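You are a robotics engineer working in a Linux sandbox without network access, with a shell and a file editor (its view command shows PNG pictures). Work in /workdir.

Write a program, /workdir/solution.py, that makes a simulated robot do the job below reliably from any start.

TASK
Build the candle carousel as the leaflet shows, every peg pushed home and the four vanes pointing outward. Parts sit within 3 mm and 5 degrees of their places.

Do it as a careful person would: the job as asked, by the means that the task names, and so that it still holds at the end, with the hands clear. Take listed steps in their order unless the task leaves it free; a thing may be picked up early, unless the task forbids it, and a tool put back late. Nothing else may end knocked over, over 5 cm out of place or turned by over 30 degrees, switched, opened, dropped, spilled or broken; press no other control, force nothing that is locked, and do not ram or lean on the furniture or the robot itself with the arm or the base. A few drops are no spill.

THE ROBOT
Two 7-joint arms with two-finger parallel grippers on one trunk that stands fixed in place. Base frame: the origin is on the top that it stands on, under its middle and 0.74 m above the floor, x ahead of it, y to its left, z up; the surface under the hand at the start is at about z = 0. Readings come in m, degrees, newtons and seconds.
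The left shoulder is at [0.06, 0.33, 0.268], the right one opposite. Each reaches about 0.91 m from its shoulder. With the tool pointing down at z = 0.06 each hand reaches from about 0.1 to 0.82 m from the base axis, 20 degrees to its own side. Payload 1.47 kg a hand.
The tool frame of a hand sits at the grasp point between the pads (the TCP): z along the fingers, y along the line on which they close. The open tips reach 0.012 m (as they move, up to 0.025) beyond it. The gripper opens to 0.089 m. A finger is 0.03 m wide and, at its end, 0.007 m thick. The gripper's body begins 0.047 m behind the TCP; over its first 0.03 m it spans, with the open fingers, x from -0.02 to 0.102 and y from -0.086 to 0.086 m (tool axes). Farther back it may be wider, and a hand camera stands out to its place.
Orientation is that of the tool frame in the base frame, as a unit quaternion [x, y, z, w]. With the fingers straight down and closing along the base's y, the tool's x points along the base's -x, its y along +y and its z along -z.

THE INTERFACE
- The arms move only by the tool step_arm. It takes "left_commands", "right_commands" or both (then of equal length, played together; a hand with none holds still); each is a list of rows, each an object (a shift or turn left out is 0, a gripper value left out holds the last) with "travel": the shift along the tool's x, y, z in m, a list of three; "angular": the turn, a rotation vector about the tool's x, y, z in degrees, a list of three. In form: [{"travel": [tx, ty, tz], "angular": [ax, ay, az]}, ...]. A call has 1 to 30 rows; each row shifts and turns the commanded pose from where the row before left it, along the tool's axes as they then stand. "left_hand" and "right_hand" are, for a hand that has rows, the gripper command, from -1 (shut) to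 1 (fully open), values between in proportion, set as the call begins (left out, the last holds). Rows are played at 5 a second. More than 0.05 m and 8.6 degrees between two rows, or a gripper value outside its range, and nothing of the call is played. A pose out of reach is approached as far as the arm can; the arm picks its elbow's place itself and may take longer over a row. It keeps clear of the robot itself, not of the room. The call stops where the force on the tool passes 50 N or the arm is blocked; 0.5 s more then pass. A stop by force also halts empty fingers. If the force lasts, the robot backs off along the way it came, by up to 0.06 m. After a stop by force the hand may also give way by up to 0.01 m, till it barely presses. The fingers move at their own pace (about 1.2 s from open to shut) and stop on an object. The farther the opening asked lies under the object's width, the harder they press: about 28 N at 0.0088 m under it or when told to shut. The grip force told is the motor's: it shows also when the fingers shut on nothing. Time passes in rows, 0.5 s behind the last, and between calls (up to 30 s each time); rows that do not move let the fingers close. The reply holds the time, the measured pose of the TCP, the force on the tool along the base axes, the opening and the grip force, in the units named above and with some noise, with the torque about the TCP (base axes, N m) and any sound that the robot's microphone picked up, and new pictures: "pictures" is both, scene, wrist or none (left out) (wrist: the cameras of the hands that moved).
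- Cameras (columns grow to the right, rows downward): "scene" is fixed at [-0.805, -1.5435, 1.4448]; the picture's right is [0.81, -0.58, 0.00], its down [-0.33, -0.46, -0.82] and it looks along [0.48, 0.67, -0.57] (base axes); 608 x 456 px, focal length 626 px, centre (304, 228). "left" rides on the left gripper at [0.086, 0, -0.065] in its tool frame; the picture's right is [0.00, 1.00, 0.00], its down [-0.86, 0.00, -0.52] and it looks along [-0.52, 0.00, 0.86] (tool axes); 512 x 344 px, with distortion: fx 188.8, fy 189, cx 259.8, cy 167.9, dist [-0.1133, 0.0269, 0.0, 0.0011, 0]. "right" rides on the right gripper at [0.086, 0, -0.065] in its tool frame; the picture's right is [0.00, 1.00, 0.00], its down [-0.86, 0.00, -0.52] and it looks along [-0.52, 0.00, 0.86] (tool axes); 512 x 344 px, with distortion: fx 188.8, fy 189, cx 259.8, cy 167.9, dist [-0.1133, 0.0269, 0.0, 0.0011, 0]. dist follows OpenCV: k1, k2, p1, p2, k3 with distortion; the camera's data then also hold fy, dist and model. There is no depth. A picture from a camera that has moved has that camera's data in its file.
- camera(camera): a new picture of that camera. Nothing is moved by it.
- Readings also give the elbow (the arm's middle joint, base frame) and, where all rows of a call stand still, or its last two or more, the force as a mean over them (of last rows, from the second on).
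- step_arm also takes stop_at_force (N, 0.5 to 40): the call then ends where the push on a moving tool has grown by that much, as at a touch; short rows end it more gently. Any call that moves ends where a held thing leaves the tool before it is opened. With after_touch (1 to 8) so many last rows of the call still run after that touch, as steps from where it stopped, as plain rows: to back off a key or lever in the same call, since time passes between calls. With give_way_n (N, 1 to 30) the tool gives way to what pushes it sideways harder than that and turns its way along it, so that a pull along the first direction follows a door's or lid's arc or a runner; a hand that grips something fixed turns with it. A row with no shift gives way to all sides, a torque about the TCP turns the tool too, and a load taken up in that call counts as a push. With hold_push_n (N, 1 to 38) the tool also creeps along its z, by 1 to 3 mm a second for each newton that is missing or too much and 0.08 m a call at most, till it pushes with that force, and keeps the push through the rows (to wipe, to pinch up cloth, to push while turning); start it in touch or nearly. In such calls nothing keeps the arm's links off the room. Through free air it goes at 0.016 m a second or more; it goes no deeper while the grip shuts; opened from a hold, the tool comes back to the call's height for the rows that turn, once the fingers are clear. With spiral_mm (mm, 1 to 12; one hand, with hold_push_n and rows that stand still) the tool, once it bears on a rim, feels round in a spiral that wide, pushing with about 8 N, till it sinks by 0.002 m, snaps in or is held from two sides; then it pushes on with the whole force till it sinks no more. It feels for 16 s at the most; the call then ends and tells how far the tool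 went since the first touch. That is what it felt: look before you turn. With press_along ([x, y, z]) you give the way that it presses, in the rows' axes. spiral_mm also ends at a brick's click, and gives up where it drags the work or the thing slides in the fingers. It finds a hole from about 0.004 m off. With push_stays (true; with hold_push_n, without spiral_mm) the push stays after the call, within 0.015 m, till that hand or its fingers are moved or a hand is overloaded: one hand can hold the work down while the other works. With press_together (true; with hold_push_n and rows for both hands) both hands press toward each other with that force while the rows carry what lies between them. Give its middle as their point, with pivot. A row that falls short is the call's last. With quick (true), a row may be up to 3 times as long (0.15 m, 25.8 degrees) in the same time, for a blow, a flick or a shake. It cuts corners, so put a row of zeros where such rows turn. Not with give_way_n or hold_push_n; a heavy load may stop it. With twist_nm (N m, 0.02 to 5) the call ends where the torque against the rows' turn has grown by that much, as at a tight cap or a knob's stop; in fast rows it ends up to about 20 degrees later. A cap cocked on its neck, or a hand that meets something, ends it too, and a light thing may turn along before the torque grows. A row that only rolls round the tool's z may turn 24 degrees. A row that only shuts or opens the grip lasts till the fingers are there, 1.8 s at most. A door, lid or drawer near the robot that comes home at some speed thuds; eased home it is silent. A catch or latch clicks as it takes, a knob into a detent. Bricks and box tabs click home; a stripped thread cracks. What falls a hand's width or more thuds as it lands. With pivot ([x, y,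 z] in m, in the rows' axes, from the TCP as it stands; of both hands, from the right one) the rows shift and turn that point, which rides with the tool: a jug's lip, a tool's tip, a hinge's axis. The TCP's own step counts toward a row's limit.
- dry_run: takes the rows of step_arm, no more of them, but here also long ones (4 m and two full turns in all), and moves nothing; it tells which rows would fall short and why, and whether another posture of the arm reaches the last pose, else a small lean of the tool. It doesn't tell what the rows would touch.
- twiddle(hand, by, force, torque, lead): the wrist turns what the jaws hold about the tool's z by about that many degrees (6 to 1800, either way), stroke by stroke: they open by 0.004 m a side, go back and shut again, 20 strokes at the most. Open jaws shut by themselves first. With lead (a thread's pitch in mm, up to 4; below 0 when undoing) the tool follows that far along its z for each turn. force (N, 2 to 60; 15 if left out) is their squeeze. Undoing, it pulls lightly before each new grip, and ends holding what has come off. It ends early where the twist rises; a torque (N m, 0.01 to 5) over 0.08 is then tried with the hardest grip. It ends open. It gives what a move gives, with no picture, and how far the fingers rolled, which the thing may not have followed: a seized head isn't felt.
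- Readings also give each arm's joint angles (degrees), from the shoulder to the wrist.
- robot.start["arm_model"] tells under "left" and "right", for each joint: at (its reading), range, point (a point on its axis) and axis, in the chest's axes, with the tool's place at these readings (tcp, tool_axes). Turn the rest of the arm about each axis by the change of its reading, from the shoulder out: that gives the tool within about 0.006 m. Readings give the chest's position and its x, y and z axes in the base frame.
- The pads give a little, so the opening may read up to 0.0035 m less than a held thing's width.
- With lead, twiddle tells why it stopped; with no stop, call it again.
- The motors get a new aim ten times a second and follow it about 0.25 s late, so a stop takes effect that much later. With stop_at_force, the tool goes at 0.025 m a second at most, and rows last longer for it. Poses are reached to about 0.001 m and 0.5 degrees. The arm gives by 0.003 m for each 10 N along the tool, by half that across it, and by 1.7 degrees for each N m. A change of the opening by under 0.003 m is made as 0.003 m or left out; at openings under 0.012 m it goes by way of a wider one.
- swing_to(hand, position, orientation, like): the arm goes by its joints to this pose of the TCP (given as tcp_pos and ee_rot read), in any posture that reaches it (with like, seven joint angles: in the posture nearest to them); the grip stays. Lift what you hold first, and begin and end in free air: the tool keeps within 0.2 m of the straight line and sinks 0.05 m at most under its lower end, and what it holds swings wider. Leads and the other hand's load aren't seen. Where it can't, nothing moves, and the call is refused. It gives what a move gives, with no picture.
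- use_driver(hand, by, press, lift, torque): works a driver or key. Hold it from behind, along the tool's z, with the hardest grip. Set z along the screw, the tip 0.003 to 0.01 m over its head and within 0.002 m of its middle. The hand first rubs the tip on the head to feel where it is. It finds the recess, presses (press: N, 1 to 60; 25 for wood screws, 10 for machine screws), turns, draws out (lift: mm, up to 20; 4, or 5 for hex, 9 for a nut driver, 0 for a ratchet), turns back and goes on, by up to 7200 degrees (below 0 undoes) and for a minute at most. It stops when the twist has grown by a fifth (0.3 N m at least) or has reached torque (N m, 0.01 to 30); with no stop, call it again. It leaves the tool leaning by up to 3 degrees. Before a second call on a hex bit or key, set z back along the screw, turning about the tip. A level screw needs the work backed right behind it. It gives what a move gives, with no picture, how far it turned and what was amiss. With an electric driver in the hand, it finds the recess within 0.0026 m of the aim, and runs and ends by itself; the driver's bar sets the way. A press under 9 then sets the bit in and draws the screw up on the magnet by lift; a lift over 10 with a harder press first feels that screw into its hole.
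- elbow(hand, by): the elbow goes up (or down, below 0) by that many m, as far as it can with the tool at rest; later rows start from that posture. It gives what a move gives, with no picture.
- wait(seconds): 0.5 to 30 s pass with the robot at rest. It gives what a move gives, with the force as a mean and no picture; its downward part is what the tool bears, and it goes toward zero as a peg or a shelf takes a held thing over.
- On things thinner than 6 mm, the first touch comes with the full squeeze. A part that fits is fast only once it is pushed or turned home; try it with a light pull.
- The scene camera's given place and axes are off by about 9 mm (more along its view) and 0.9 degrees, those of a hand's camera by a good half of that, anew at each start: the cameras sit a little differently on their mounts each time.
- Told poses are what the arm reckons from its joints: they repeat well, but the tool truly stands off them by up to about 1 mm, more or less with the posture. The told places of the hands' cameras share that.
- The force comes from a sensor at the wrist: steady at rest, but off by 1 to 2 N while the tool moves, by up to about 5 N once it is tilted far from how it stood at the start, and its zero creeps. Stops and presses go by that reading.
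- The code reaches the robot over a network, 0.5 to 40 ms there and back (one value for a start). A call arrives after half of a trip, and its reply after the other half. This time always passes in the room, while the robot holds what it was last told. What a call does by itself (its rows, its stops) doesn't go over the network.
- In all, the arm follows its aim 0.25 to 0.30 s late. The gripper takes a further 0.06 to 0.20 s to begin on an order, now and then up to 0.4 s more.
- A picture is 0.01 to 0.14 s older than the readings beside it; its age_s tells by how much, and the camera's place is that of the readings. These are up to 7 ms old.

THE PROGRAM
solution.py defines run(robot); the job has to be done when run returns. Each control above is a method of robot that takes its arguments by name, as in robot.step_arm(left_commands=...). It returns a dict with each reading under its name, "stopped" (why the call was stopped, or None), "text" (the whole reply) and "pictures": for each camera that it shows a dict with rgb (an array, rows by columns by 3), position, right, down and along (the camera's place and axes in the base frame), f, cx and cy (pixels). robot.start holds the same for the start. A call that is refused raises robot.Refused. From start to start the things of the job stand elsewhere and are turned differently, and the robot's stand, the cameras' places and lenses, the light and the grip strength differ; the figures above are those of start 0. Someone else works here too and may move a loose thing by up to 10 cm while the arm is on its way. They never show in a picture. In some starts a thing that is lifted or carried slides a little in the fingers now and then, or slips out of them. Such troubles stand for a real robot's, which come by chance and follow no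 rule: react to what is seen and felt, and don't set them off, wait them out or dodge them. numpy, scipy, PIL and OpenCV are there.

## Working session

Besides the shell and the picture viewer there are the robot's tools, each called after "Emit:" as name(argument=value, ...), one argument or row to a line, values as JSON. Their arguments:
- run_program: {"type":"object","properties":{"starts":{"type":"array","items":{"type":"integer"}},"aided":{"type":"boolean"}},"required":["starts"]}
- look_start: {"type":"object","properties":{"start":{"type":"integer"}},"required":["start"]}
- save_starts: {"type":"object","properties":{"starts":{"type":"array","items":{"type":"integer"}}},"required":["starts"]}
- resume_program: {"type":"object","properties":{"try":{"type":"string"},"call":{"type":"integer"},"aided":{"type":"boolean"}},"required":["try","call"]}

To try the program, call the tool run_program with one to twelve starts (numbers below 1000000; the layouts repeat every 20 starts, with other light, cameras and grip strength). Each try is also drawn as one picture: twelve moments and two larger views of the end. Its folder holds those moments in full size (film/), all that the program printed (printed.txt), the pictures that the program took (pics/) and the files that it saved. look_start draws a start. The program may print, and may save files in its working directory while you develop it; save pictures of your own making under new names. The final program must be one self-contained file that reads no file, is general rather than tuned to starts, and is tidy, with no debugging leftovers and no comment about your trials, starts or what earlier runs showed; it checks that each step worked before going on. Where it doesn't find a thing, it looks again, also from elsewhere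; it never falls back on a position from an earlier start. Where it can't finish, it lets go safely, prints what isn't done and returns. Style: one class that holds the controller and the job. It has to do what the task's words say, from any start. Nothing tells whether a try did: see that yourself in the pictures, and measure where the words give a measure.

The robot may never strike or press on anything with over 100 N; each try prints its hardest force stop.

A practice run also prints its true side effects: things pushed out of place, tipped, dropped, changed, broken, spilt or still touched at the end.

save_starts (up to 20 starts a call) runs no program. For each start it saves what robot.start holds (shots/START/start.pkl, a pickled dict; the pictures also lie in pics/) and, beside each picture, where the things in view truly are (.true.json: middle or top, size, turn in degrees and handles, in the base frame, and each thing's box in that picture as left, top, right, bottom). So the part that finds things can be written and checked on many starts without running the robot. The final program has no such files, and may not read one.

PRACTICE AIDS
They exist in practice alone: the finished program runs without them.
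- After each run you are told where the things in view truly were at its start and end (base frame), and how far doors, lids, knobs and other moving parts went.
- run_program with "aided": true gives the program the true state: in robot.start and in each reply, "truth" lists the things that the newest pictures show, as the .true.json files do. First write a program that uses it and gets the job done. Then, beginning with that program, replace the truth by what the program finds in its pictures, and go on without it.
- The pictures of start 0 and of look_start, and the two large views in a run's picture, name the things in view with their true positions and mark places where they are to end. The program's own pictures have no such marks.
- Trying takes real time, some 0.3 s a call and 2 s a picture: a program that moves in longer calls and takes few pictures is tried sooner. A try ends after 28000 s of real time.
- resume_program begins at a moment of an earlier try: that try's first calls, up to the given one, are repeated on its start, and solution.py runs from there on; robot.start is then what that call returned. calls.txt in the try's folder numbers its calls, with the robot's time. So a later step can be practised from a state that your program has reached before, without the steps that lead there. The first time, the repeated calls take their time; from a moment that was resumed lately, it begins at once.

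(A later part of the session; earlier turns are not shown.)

```bash
cd /workdir; cat > tab.py <<'E'
import json,pickle
def things(s):
    out={}
    for c in ('scene','left','right'):
        for t in json.load(open(f'shots/{s}/pics/000_{c}.true.json'))['things']:
            out[(t['name'],tuple(t['centre']))]=t
    return list(out.values())
if __name__=='__main__':
  for s in range(20):
    T=things(s)
    sp=[t for t in T if 'spindle' in t['name']][0]['centre']
    print('==',s)
    from collections import defaultdict
    g=defaultdict(list)
    for t in T:
        g[t['name']].append('(%d,%d,%d|%s,%s)'%(*[round(1000*c) for c in t['centre']],int(t.get('yaw') or 0),t.get('tilt')))
    print('  ','; '.join(k.split()[-1]+' '+' '.join(v) for k,v in g.items()))
E
python3 tab.py
python3 - <<'E'
from PIL import Image
for k in range(5):
    im=Image.new('RGB',(1216,912))
    for i in range(4):
        im.paste(Image.open(f'/workdir/shots/{k*4+i}/pics/000_scene.png'),((i%2)*608,(i//2)*456))
    im.save(f'/workdir/pics/m{k}.png')
E
```

```text
== 0
   base (275,-25,28|-90,0); spindle (320,115,102|-90,0); pillar (315,190,82|-90,0) (315,245,82|-90,0); bar (395,165,20|-90,0); hub (390,-140,22|-90,0); vane (55,-196,12|22,77) (275,-253,28|-90,3) (335,-253,28|-90,3) (395,-253,28|-90,3); candle (230,115,50|-90,0) (230,160,50|-90,0) (230,205,50|-90,0) (230,250,50|-90,0); leaflet (556,-207,133|-90,0); t-shirt (574,136,35|0,None)
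== 1
   base (234,-39,28|107,0); spindle (320,115,102|-90,0); pillar (315,190,82|-90,0) (315,245,82|-90,0); bar (395,165,20|-90,0); hub (402,-67,22|7,0); vane (173,-248,24|111,77) (275,-253,28|-90,3) (335,-253,28|-90,3) (395,-253,28|-90,3); candle (230,115,50|-90,0) (230,160,50|-90,0) (230,205,50|-90,0) (230,250,50|-90,0); t-shirt (574,136,35|0,None); leaflet (550,-225,133|-90,0)
== 2
   base (294,-14,28|-77,0); spindle (370,165,102|-90,0); pillar (365,240,82|-90,0) (365,295,82|-90,0); bar (445,215,20|-90,0); hub (440,-90,22|-90,0); vane (325,-203,28|-90,3) (385,-203,28|-90,3) (445,-203,28|-90,3); candle (280,165,50|-90,0) (280,210,50|-90,0) (280,255,50|-90,0) (280,300,50|-90,0); leaflet (603,-166,133|-90,0); t-shirt (624,186,35|0,None); board (340,25,14|-90,0)
== 3
   base (275,-25,28|-90,0); spindle (320,115,102|-90,0); pillar (315,190,82|-90,0) (315,245,82|-90,0); bar (400,130,20|-92,0); hub (339,-156,22|91,0); vane (162,-240,15|-40,15) (275,-253,28|-90,3) (335,-253,28|-90,3) (395,-253,28|-90,3); candle (230,115,50|-90,0) (230,160,50|-90,0) (230,205,50|-90,0) (230,250,50|-90,0); leaflet (550,-225,133|-90,0); board (290,-25,14|-90,0)
== 4
   base (325,25,28|-90,0); spindle (370,165,102|-90,0); pillar (365,240,82|-90,0) (365,295,82|-90,0); bar (460,182,20|75,0); hub (440,-90,22|-90,0); vane (162,-206,17|171,77) (325,-203,28|-90,3) (385,-203,28|-90,3) (339,-120,24|-174,77); candle (280,165,50|-90,0) (280,210,50|-90,0) (280,255,50|-90,0) (280,300,50|-90,0); leaflet (600,-175,133|-90,0); board (340,25,14|-90,0)
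== 5
   base (325,25,28|-90,0); spindle (370,165,102|-90,0); pillar (365,240,82|-90,0) (365,295,82|-90,0); bar (445,215,20|-90,0); hub (440,-90,22|-90,0); vane (134,-174,11|141,168) (325,-203,28|-90,3) (385,-203,28|-90,3) (445,-203,28|-90,3); candle (280,165,50|-90,0) (280,210,50|-90,0) (280,255,50|-90,0) (280,300,50|-90,0); leaflet (600,-175,133|-90,0); board (340,25,14|-90,0)
== 6
   base (275,-25,28|-90,0); spindle (320,115,102|-90,0); pillar (315,190,82|-90,0) (315,245,82|-90,0); bar (404,127,20|91,0); hub (390,-140,22|-90,0); vane (128,-231,13|-130,37) (275,-253,28|-90,3) (335,-253,28|-90,3) (395,-253,28|-90,3); candle (230,115,50|-90,0) (230,160,50|-90,0) (230,205,50|-90,0) (230,250,50|-90,0); leaflet (550,-225,133|-90,0); board (290,-25,14|-90,0)
== 7
   base (276,13,28|-35,0); spindle (345,183,102|-97,0); pillar (365,240,82|-90,0) (365,295,82|-90,0); bar (431,244,20|78,0); hub (440,-90,22|-90,0); vane (202,-210,15|-63,15) (325,-203,28|-90,3) (385,-203,28|-90,3) (445,-203,28|-90,3); candle (280,165,50|-90,0) (280,210,50|-90,0) (280,255,50|-90,0) (280,300,50|-90,0); leaflet (600,-175,133|-90,0); board (340,25,14|-90,0)
== 8
   base (325,25,28|-90,0); spindle (337,185,102|12,0); pillar (365,240,82|-90,0) (365,295,82|-90,0); bar (445,215,20|-90,0); hub (440,-90,22|-90,0); vane (227,-255,18|-171,29) (325,-203,28|-90,3) (385,-203,28|-90,3) (445,-203,28|-90,3); candle (280,165,50|-90,0) (280,210,50|-90,0) (280,255,50|-90,0) (280,300,50|-90,0); leaflet (606,-142,133|-91,0); t-shirt (624,186,35|0,None)
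== 9
   base (293,-14,28|89,0); spindle (431,7,102|110,0); pillar (365,240,82|-90,0) (365,295,82|-90,0); bar (426,198,20|-73,0); hub (440,-90,22|-90,0); vane (157,-198,7|-105,33) (325,-203,28|-90,3) (385,-203,28|-90,3) (445,-203,28|-90,3); candle (280,165,50|-90,0) (280,210,50|-90,0) (280,255,50|-90,0) (280,300,50|-90,0); leaflet (600,-175,133|-90,0); board (340,25,14|-90,0)
== 10
   base (325,25,28|-90,0); spindle (370,165,102|-90,0); pillar (365,240,82|-90,0) (365,295,82|-90,0); bar (445,215,20|-90,0); hub (440,-90,22|-90,0); vane (203,-172,15|-60,15) (325,-203,28|-90,3) (385,-203,28|-90,3) (445,-203,28|-90,3); candle (280,165,50|-90,0) (280,210,50|-90,0) (280,255,50|-90,0) (280,300,50|-90,0); leaflet (600,-175,133|-90,0); board (340,25,14|-90,0)
== 11
   base (304,-5,28|20,0); spindle (370,165,102|-90,0); pillar (365,240,82|-90,0) (365,295,82|-90,0); bar (445,215,20|-90,0); hub (469,89,22|-87,0); vane (213,-187,24|-94,77) (325,-203,28|-90,3) (385,-203,28|-90,3) (445,-203,28|-90,3); candle (280,165,50|-90,0) (280,210,50|-90,0) (280,255,50|-90,0) (280,300,50|-90,0); leaflet (600,-175,133|-90,0); t-shirt (624,186,35|0,None)
== 12
   base (325,25,28|-90,0); spindle (356,183,102|-176,0); pillar (365,240,82|-90,0) (365,295,82|-90,0); bar (465,134,20|94,0); hub (440,-90,22|-90,0); vane (180,-245,18|139,83) (324,-115,24|-180,77) (385,-203,28|-90,3) (445,-203,28|-90,3); candle (280,165,50|-90,0) (280,210,50|-90,0) (280,255,50|-90,0) (280,300,50|-90,0); leaflet (600,-175,133|-90,0); board (340,25,14|-90,0)
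== 13
   base (282,20,28|-98,0); spindle (347,169,102|-26,0); pillar (365,240,82|-90,0) (365,295,82|-90,0); bar (445,215,20|-90,0); hub (453,52,22|9,0); vane (216,-230,17|-156,26) (269,-134,24|-161,6) (385,-203,28|-90,3) (445,-203,28|-90,3); candle (280,165,50|-90,0) (280,210,50|-90,0) (280,255,50|-90,0) (280,300,50|-90,0); leaflet (600,-175,133|-90,0); board (340,25,14|-90,0)
== 14
   base (275,-25,28|-90,0); spindle (320,115,102|-90,0); pillar (315,190,82|-90,0) (315,245,82|-90,0); bar (428,100,20|93,0); hub (390,-140,22|-90,0); vane (189,-233,24|-19,6) (263,-138,24|-12,77) (335,-253,28|-90,3) (395,-253,28|-90,3); candle (230,115,50|-90,0) (230,160,50|-90,0) (230,205,50|-90,0) (230,250,50|-90,0); leaflet (550,-225,133|-90,0); t-shirt (574,136,35|0,None)
== 15
   base (325,25,28|-90,0); spindle (370,165,102|-90,0); pillar (365,240,82|-90,0) (365,295,82|-90,0); bar (445,215,20|-90,0); hub (327,-105,22|96,0); vane (216,-226,16|171,33) (325,-203,28|-90,3) (385,-203,28|-90,3) (445,-203,28|-90,3); candle (280,165,50|-90,0) (280,210,50|-90,0) (280,255,50|-90,0) (280,300,50|-90,0); board (340,25,14|-90,0); leaflet (600,-175,133|-90,0)
== 16
   base (325,25,28|-90,0); spindle (370,165,102|-90,0); pillar (365,240,82|-90,0) (365,295,82|-90,0); bar (445,215,20|-90,0); hub (440,-90,22|-90,0); vane (210,-251,16|-145,23) (325,-203,28|-90,3) (385,-203,28|-90,3) (445,-203,28|-90,3); candle (280,165,50|-90,0) (280,210,50|-90,0) (280,255,50|-90,0) (280,300,50|-90,0); t-shirt (624,186,35|0,None); board (340,25,14|-90,0)
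== 17
   base (250,-91,28|-94,0); spindle (286,122,102|-110,0); pillar (315,190,82|-90,0) (315,245,82|-90,0); bar (395,165,20|-90,0); hub (407,-48,22|91,0); vane (185,-283,24|121,77) (275,-253,28|-90,3) (335,-253,28|-90,3) (415,-231,24|83,7); candle (230,115,50|-90,0) (230,160,50|-90,0) (230,205,50|-90,0) (230,250,50|-90,0); t-shirt (574,136,35|0,None); leaflet (550,-225,133|-90,0)
== 18
   base (310,-10,28|-95,0); spindle (384,151,102|-90,0); pillar (379,226,82|-90,0) (379,281,82|-90,0); bar (459,201,20|-90,0); hub (471,-26,22|179,0); vane (176,-176,12|86,77) (339,-217,28|-90,4) (399,-217,28|-90,3) (459,-217,28|-90,3); candle (294,151,50|-90,0) (294,196,50|-90,0) (294,241,50|-90,0) (294,286,50|-90,0); leaflet (601,-175,133|-90,0); board (354,11,14|-90,0)
== 19
   base (305,-20,28|-1,0); spindle (370,165,102|-90,0); pillar (365,240,82|-90,0) (365,295,82|-90,0); bar (445,215,20|-90,0); hub (440,-90,22|-90,0); vane (231,-330,11|-170,168) (325,-203,28|-90,3) (385,-203,28|-90,3) (445,-203,28|-90,3); candle (280,165,50|-90,0) (280,210,50|-90,0) (280,255,50|-90,0) (280,300,50|-90,0); t-shirt (624,186,35|0,None); board (340,25,14|-90,0)
```

View /workdir/pics/m1.png

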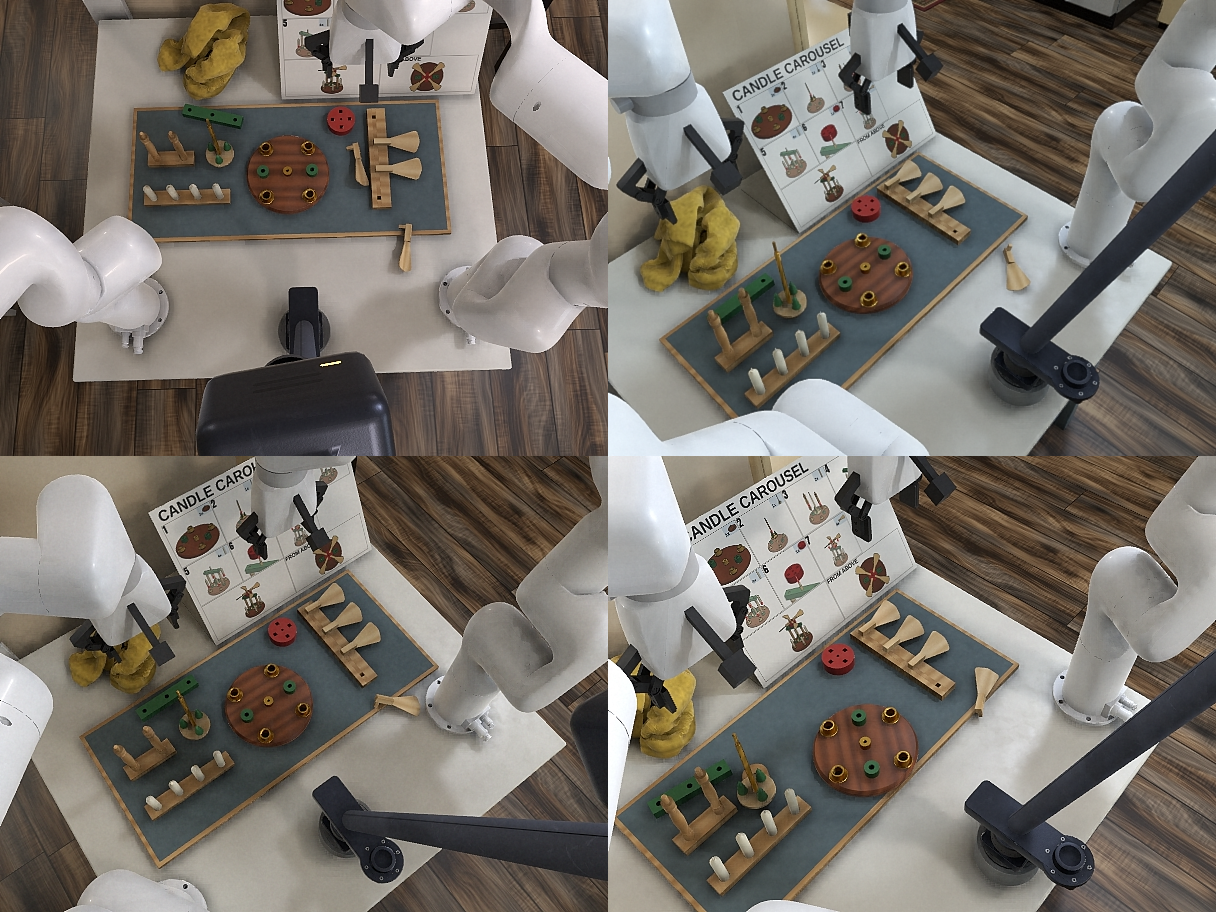

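View /workdir/pics/m2.png

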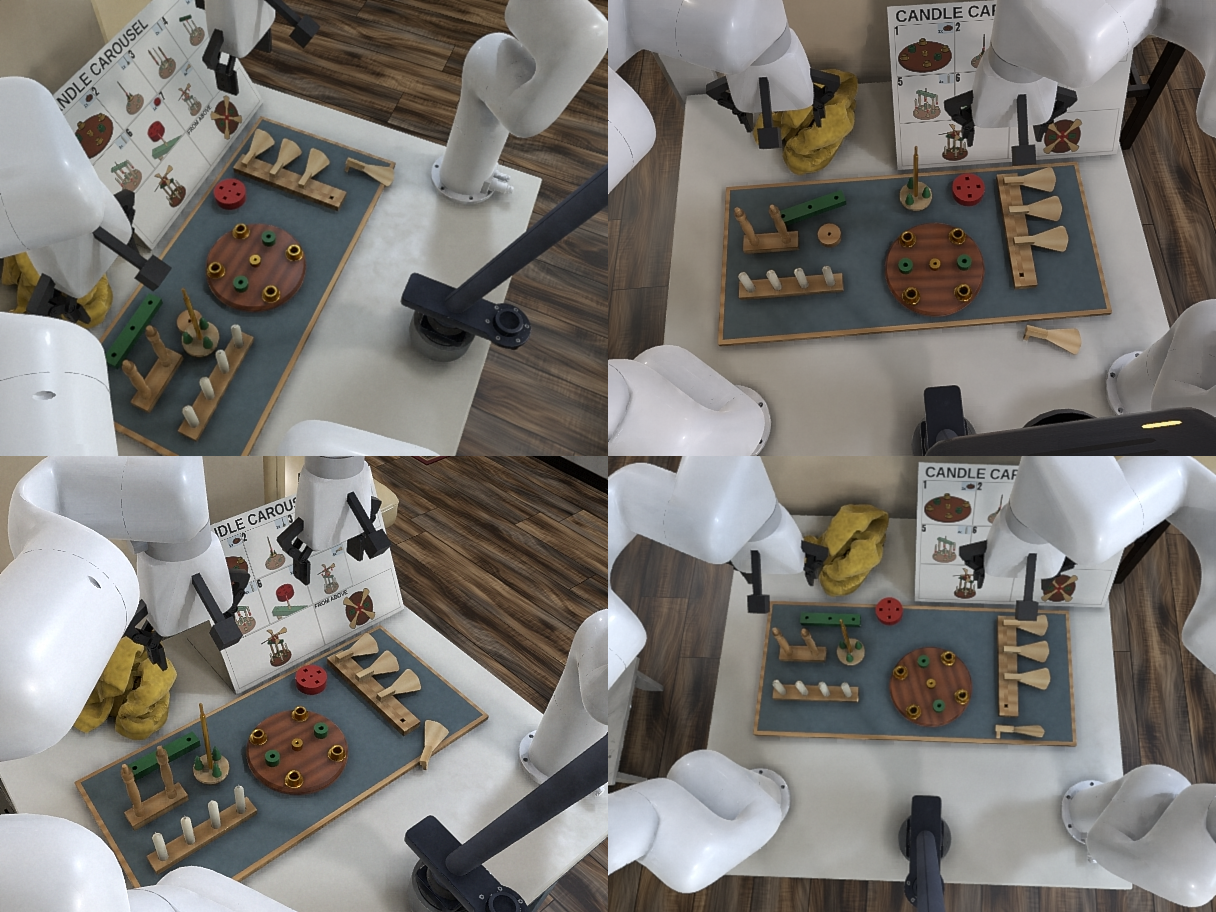

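View /workdir/pics/m3.png

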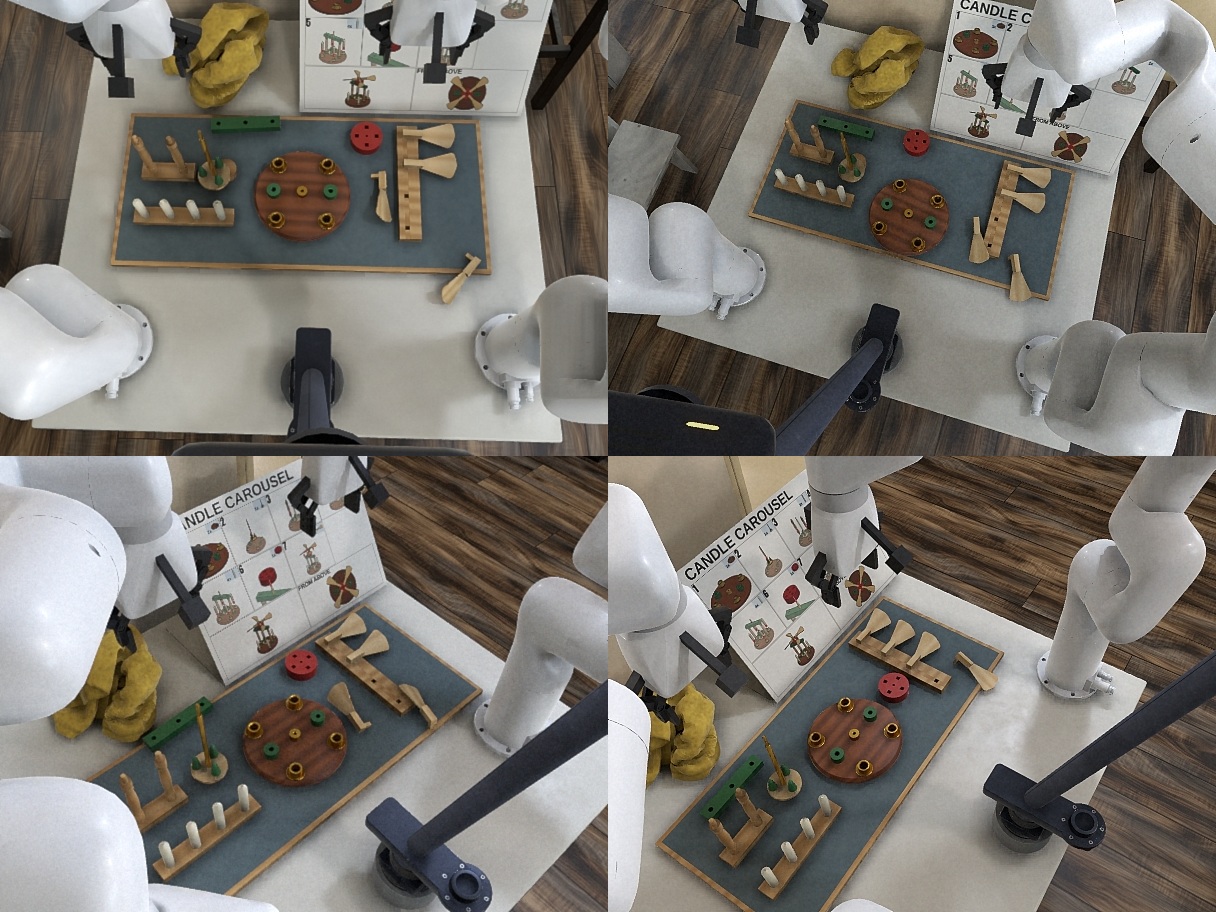

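View /workdir/pics/m4.png

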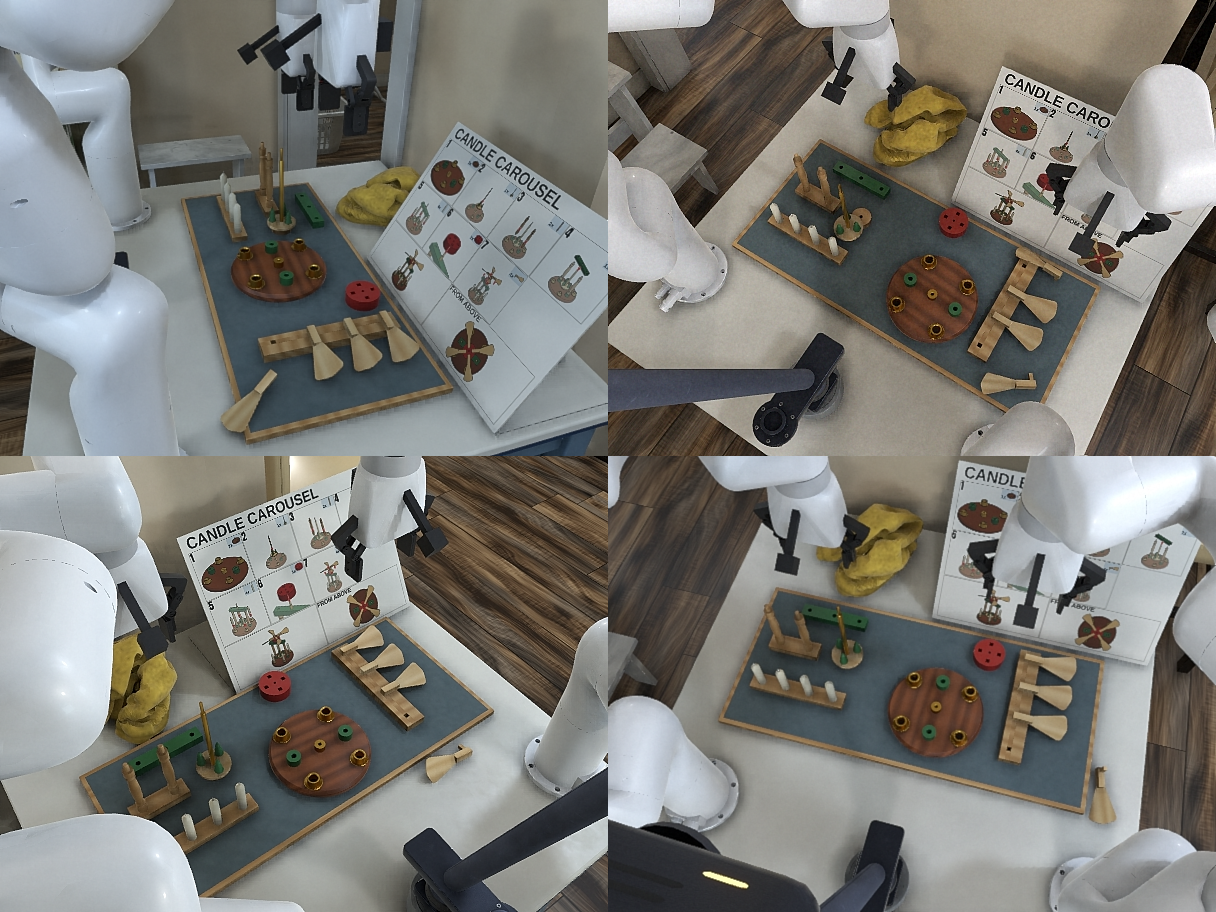

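View /workdir/pics/m0.png

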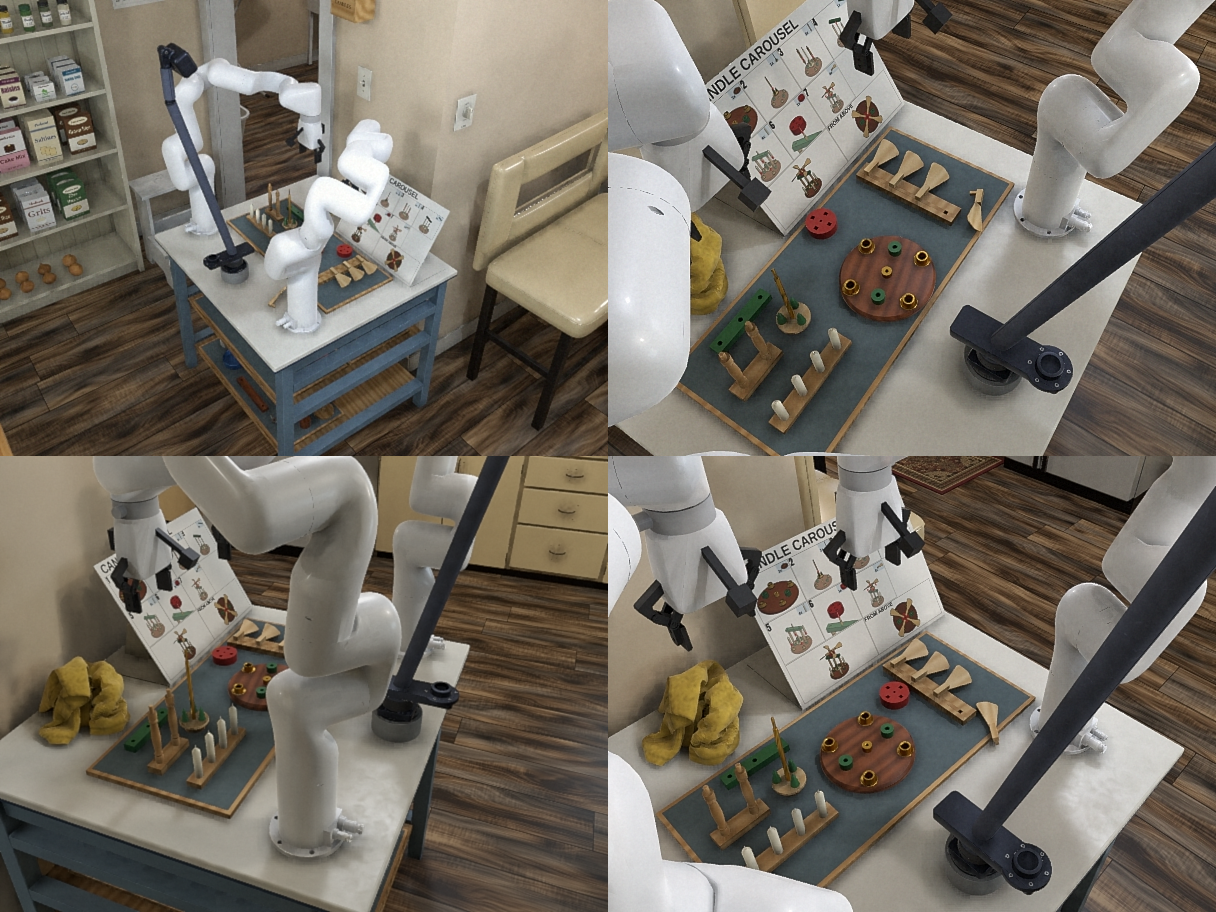

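```bash
cd /workdir; mkdir -p dev; cat > dev/kit.py <<'E'
import numpy as np, cv2, time, pickle, os, sys
from scipy.spatial.transform import Rotation as Rot
np.set_printoptions(precision=4, suppress=True, linewidth=160)
def Rz(d): return Rot.from_euler('z',d,degrees=True).as_matrix()
def Ry(d): return Rot.from_euler('y',d,degrees=True).as_matrix()
def Rx(d): return Rot.from_euler('x',d,degrees=True).as_matrix()
DOWN=np.diag([-1.,1,-1])
CAM=np.array([0.086,0,-0.065])
class Kit:
    def __init__(s,robot):
        s.r=robot; s.last=robot.start; s.st=dict(robot.start); s.log=[]
    def upd(s,rep):
        s.last=rep; s.st.update(rep); return rep
    def pose(s,h):
        return np.array(s.st[h+'_tcp_pos'],float), Rot.from_quat(s.st[h+'_ee_rot']).as_matrix()
    def rows(s,p0,R0,p1,R1,step=0.04,ang=8.0):
        rv=Rot.from_matrix(R0.T@R1).as_rotvec(degrees=True)
        n=int(max(1,np.ceil(np.linalg.norm(p1-p0)/step),np.ceil(np.linalg.norm(rv)/ang)))
        out=[];R=R0
        for i in range(n):
            out.append({'travel':(R.T@(p1-p0)/n).tolist(),'angular':(rv/n).tolist()})
            R=R@Rot.from_rotvec(rv/n,degrees=True).as_matrix()
        return out
    def move(s,h,p,R=None,grip=None,step=0.04,ang=8.0,hold=0,**kw):
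        p0,R0=s.pose(h); R=R0 if R is None else R
        rows=s.rows(p0,R0,np.array(p,float),R,step,ang)+[{'travel':[0,0,0]}]*hold
        for i in range(0,len(rows),30):
            a={h+'_commands':rows[i:i+30]}
            if grip is not None: a[h+'_hand']=grip
            rep=s.upd(s.r.step_arm(**a,**kw))
            if rep['stopped']: print('STOP',rep['stopped']); break
        return rep
    def grip(s,h,w):
        return s.upd(s.r.step_arm(**{h+'_commands':[{'travel':[0,0,0]}],h+'_hand':float(np.clip(w/0.089*2-1,-1,1))}))
    def pic(s,c,tag=''):
        rep=s.upd(s.r.camera(camera=c)); p=dict(rep['pictures'][c]); p['cam']=c; p['tag']=tag
        if c!='scene':
            p['tcp'],p['R']=s.pose(c); p['width']=s.st[c+'_gripper_width']
        p['truth']=rep.get('truth'); s.log.append(p); return p
    def save(s): pickle.dump(s.log,open('log.pkl','wb'))
    def view(s,h,cam_pos,R,tag=''):
        s.move(h,np.array(cam_pos)-R@CAM,R); return s.pic(h,tag)
E
cat > dev/e1.py <<'E'
def run(robot):
    print(os.getcwd(), os.listdir('.'), os.path.exists('/workdir/dev/kit.py'), dir(robot))
    k=Kit(robot)
    k.move('left',[0.35,0.35,0.35],DOWN)
    print(k.last['text'])
    R=Ry(-25)@DOWN
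    n=np.array([-0.83,0,0.55])
    t=time.time()
    for z,x in ((0.19,0.575),(0.11,0.52)):
      for y in (-0.07,-0.17,-0.27,-0.37):
        k.view('right',np.array([x,y,z])+n*0.16,R)
        print(k.pose('right')[0], np.array([x,y,z])+n*0.16-R@CAM, k.st['t'],time.time()-t)
    print(k.last['text']); print({a:b for a,b in k.last.items() if a not in('pictures','text')})
    k.save()
E
cat dev/kit.py dev/e1.py > solution.py
```

```text
(no output)
```

Emit:
run_program(
  starts=[1],
  aided=true,
)

```text
start 1: the program ran to its end; ended at 16 s after 17 calls; force stops 0; side effects: none; picture: runs/003_start1/film.png
truly, at the start (base frame, m): carousel base middle [0.234, -0.039, 0.028], turned 107.0 degrees; tree spindle middle [0.32, 0.115, 0.102], turned -90.0 degrees; turned pillar middle [0.315, 0.19, 0.082], turned -90.0 degrees; turned pillar middle [0.315, 0.245, 0.082], turned -90.0 degrees; yoke bar middle [0.395, 0.165, 0.02], turned -90.0 degrees; rotor hub middle [0.402, -0.067, 0.022], turned 7.0 degrees; wooden vane middle [0.173, -0.248, 0.024], turned 111.0 degrees; wooden vane middle [0.275, -0.253, 0.028], turned -90.0 degrees; wooden vane middle [0.335, -0.253, 0.028], turned -90.0 degrees; wooden vane middle [0.395, -0.253, 0.028], turned -90.0 degrees; carousel candle middle [0.23, 0.115, 0.05], turned -90.0 degrees; carousel candle middle [0.23, 0.16, 0.05], turned -90.0 degrees; carousel candle middle [0.23, 0.205, 0.05], turned -90.0 degrees; carousel candle middle [0.23, 0.25, 0.05], turned -90.0 degrees; yellow t-shirt middle [0.574, 0.136, 0.035], its own corners (two of the hem, then the upper outer ends) [[0.598, 0.076, 0.001], [0.551, 0.127, 0.001], [0.585, 0.242, 0.001], [0.613, 0.16, 0.001]], the middle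 of its top edge [0.595, 0.152, 0.077], 17% lying open; leaflet middle [0.55, -0.225, 0.133], turned -90.0 degrees
truly, at the end (base frame, m): carousel base middle [0.234, -0.039, 0.028], turned 107.0 degrees; tree spindle middle [0.32, 0.115, 0.102], turned -90.0 degrees; turned pillar middle [0.315, 0.19, 0.082], turned -90.0 degrees; turned pillar middle [0.315, 0.245, 0.082], turned -90.0 degrees; yoke bar middle [0.395, 0.165, 0.02], turned -90.0 degrees; rotor hub middle [0.402, -0.067, 0.022], turned 7.0 degrees; wooden vane middle [0.173, -0.248, 0.024], turned 111.0 degrees; wooden vane middle [0.275, -0.253, 0.028], turned -90.0 degrees; wooden vane middle [0.335, -0.253, 0.028], turned -90.0 degrees; wooden vane middle [0.395, -0.253, 0.028], turned -90.0 degrees; carousel candle middle [0.23, 0.115, 0.05], turned -90.0 degrees; carousel candle middle [0.23, 0.16, 0.05], turned -90.0 degrees; carousel candle middle [0.23, 0.205, 0.05], turned -90.0 degrees; carousel candle middle [0.23, 0.25, 0.05], turned -90.0 degrees; leaflet middle [0.55, -0.225, 0.133], turned -90.0 degrees; parts board middle [0.29, -0.025, 0.014], turned -90.0 degrees
27
[ 0.4914 -0.2701  0.1748] [ 0.4926 -0.27    0.1754] 14.3 12.088034391403198
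[ 0.492  -0.37    0.1757] [ 0.4926 -0.37    0.1754] 15.5 13.425252437591553
taken
{'stopped': None, 'taken': '', 'truth': [{'name': 'carousel base', 'centre': [0.234, -0.039, 0.028], 'size': [0.172, 0.172, 0.031], 'yaw': 107.0, 'tilt': 0, 'foot_top_z': [0.012, 0.043]}, {'name': 'tree spindle', 'centre': [0.32, 0.115, 0.102], 'size': [0.058, 0.058, 0.18], 'yaw': -90.0, 'tilt': 0, 'foot_top_z': [0.012, 0.192]}, {'name': 'turned pillar', 'centre': [0.315, 0.19, 0.082], 'size': [0.016, 0.016, 0.138], 'yaw': -90.0, 'tilt': 0, 'foot_top_z': [0.013, 0.151]}, {'name': 'turned pillar', 'centre': [0.315, 0.245, 0.082], 'size': [0.016, 0.016, 0.138], 'yaw': -90.0, 'tilt': 0, 'foot_top_z': [0.013, 0.151]}, {'name': 'yoke bar', 'centre': [0.395, 0.165, 0.02], 'size': [0.128, 0.024, 0.016], 'yaw': -90.0, 'tilt': 0, 'foot_top_z': [0.012, 0.028]}, {'name': 'rotor hub', 'centre': [0.402, -0.067, 0.022], 'size': [0.057, 0.057, 0.02], 'yaw': 7.0, 'tilt': 0, 'foot_top_z': [0.012, 0.032]}, {'name': 'wooden vane', 'centre': [0.173, -0.248, 0.024], 'size': [0.097, 0.04, 0.031], 'yaw': 111.0, 'tilt': 77, 'foot_top_z': [-0.005, 0.052]}, {'name': 'wooden vane', 'centre': [0.275, -0.253, 0.028], 'size': [0.097, 0.04, 0.031], 'yaw': -90.0, 'tilt': 3, 'foot_top_z': [0.009, 0.046]}, {'name': 'wooden vane', 'centre': [0.335, -0.253, 0.028], 'size': [0.097, 0.04, 0.031], 'yaw': -90.0, 'tilt': 3, 'foot_top_z': [0.009, 0.046]}, {'name': 'wooden vane', 'centre': [0.395, -0.253, 0.028], 'size': [0.097, 0.04, 0.031], 'yaw': -90.0, 'tilt': 3, 'foot_top_z': [0.009, 0.046]}, {'name': 'carousel candle', 'centre': [0.23, 0.115, 0.05], 'size': [0.014, 0.014, 0.075], 'yaw': -90.0, 'tilt': 0, 'foot_top_z': [0.012, 0.087]}, {'name': 'carousel candle', 'centre': [0.23, 0.16, 0.05], 'size': [0.014, 0.014, 0.075], 'yaw':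 -90.0, 'tilt': 0, 'foot_top_z': [0.012, 0.087]}, {'name': 'carousel candle', 'centre': [0.23, 0.205, 0.05], 'size': [0.014, 0.014, 0.075], 'yaw': -90.0, 'tilt': 0, 'foot_top_z': [0.012, 0.087]}, {'name': 'carousel candle', 'centre': [0.23, 0.25, 0.05], 'size': [0.014, 0.014, 0.075], 'yaw': -90.0, 'tilt': 0, 'foot_top_z': [0.012, 0.087]}, {'name': 'leaflet', 'centre': [0.55, -0.225, 0.133], 'size': [0.42, 0.193, 0.265], 'yaw': -90.0, 'tilt': 0, 'foot_top_z': [0.0, 0.265]}, {'name': 'parts board', 'centre': [0.29, -0.025, 0.014], 'size': [0.66, 0.3, 0.027], 'yaw': -90.0, 'tilt': 0, 'foot_top_z': [0.0, 0.027]}]}
```

```bash
cd /workdir/runs/003_start1; ls . pics; cut -c1-600 printed.txt | head -40; cat calls.txt | cut -c1-200 | head; python3 - <<'E'
import pickle,cv2,numpy as np
L=pickle.load(open('log.pkl','rb'))
ims=[cv2.resize(p['rgb'][::-1,::-1,::-1],None,fx=1.5,fy=1.5,interpolation=cv2.INTER_CUBIC) for p in L]
cv2.imwrite('/workdir/pics/a.png',np.vstack([np.hstack(ims[0:2]),np.hstack(ims[2:4])]))
cv2.imwrite('/workdir/pics/b.png',np.vstack([np.hstack(ims[4:6]),np.hstack(ims[6:8])]))
E
```

```text
.:
calls.txt
film
film.png
log.pkl
pics
printed.txt
solution.py

pics:
000_left.json
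000_left.png
000_right.json
000_right.png
000_scene.json
000_scene.png
003_right.json
003_right.png
006_right.json
006_right.png
008_right.json
008_right.png
010_right.json
010_right.png
013_right.json
013_right.png
015_right.json
015_right.png
017_right.json
017_right.png
019_right.json
019_right.png
/workdir/runs/003_start1 ['.link', 'solution.py', 'printed.txt', 'pics'] True ['Refused', '__class__', '__delattr__', '__dict__', '__dir__', '__doc__', '__eq__', '__firstlineno__', '__format__', '__ge__', '__getattr__', '__getattribute__', '__getstate__', '__gt__', '__hash__', '__init__', '__init_subclass__', '__le__', '__lt__', '__module__', '__ne__', '__new__', '__reduce__', '__reduce_ex__', '__repr__', '__setattr__', '__sizeof__', '__static_attributes__', '__str__', '__subclasshook__', '__weakref__', '_answer', '_n', 'start']
t: 2.6
left_tcp_pos: [0.3507, 0.3498, 0.3502]
left_ee_rot: [0.0, 1.0, 0.0, 0.001]
left_ft_force: [0.0, -0.1, 0.4]
left_moment: [0.01, 0.02, 0.0]
left_gripper_width: 0.0887
left_gripper_force: 0.0
left_joint angles: [47.8, -46.4, -31.9, 127.5, -22.6, 93.8, -157.1]
left_elbow: [-0.042, 0.483, 0.5019]
right_tcp_pos: [0.3323, -0.2069, 0.3632]
right_ee_rot: [0.0, 1.0, 0.0, 0.001]
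right_ft_force: [0.0, -0.1, 0.0]
right_moment: [0.01, 0.01, 0.0]
right_gripper_width: 0.0887
right_gripper_force: 0.0
right_joint angles: [59.7, -38.6, -23.1, 125.0, -14.2, 91.2, -139.1]
right_elbow: [0.0049, -0.4651, 0.527]
left joints allow a turn about the tool's z of: [80.0, -360.0]
chest position: [-0.0, 0.0, 0.2679]
chest axes: [[1.0, 0.0, 0.0], [0.0, 1.0, 0.0], [0.0, 0.0, 1.0]]
[ 0.5478 -0.0697  0.2552] [ 0.5476 -0.07    0.2554] 4.6 2.2071354389190674
[ 0.5473 -0.1691  0.2552] [ 0.5476 -0.17    0.2554] 5.7 3.7247109413146973
[ 0.5474 -0.2704  0.2556] [ 0.5476 -0.27    0.2554] 6.9 4.986374855041504
[ 0.5479 -0.3701  0.2554] [ 0.5476 -0.37    0.2554] 8.2 6.376421689987183
[ 0.4917 -0.071   0.1755] [ 0.4926 -0.07    0.1754] 11.2 8.887800216674805
[ 0.4925 -0.1683  0.1758] [ 0.4926 -0.17    0.1754] 13.2 10.774146795272827
[ 0.4914 -0.2701  0.1748] [ 0.4926 -0.27    0.1754] 14.3 12.088034391403198
[ 0.492  -0.37    0.1757] [ 0.4926 -0.37    0.1754] 15.5 13.425252437591553
taken
{'stopped': None, 'taken': '', 'truth': [{'name': 'carousel base', 'centre': [0.234, -0.039, 0.028], 'size': [0.172, 0.172, 0.031], 'yaw': 107.0, 'tilt': 0, 'foot_top_z': [0.012, 0.043]}, {'name': 'tree spindle', 'centre': [0.32, 0.115, 0.102], 'size': [0.058, 0.058, 0.18], 'yaw': -90.0, 'tilt': 0, 'foot_top_z': [0.012, 0.192]}, {'name': 'turned pillar', 'centre': [0.315, 0.19, 0.082], 'size': [0.016, 0.016, 0.138], 'yaw': -90.0, 'tilt': 0, 'foot_top_z': [0.013, 0.151]}, {'name': 'turned pillar', 'centre': [0.315, 0.245, 0.082], 'size': [0.016, 0.016, 0.138], 'yaw': -90.0, 'tilt': 0, 'foot_top
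1 2.6 s step_arm
2 4.6 s step_arm
3 4.6 s camera
4 5.7 s step_arm
5 5.7 s camera
6 6.9 s step_arm
7 6.9 s camera
8 8.2 s step_arm
9 8.2 s camera
10 11.2 s step_arm
```

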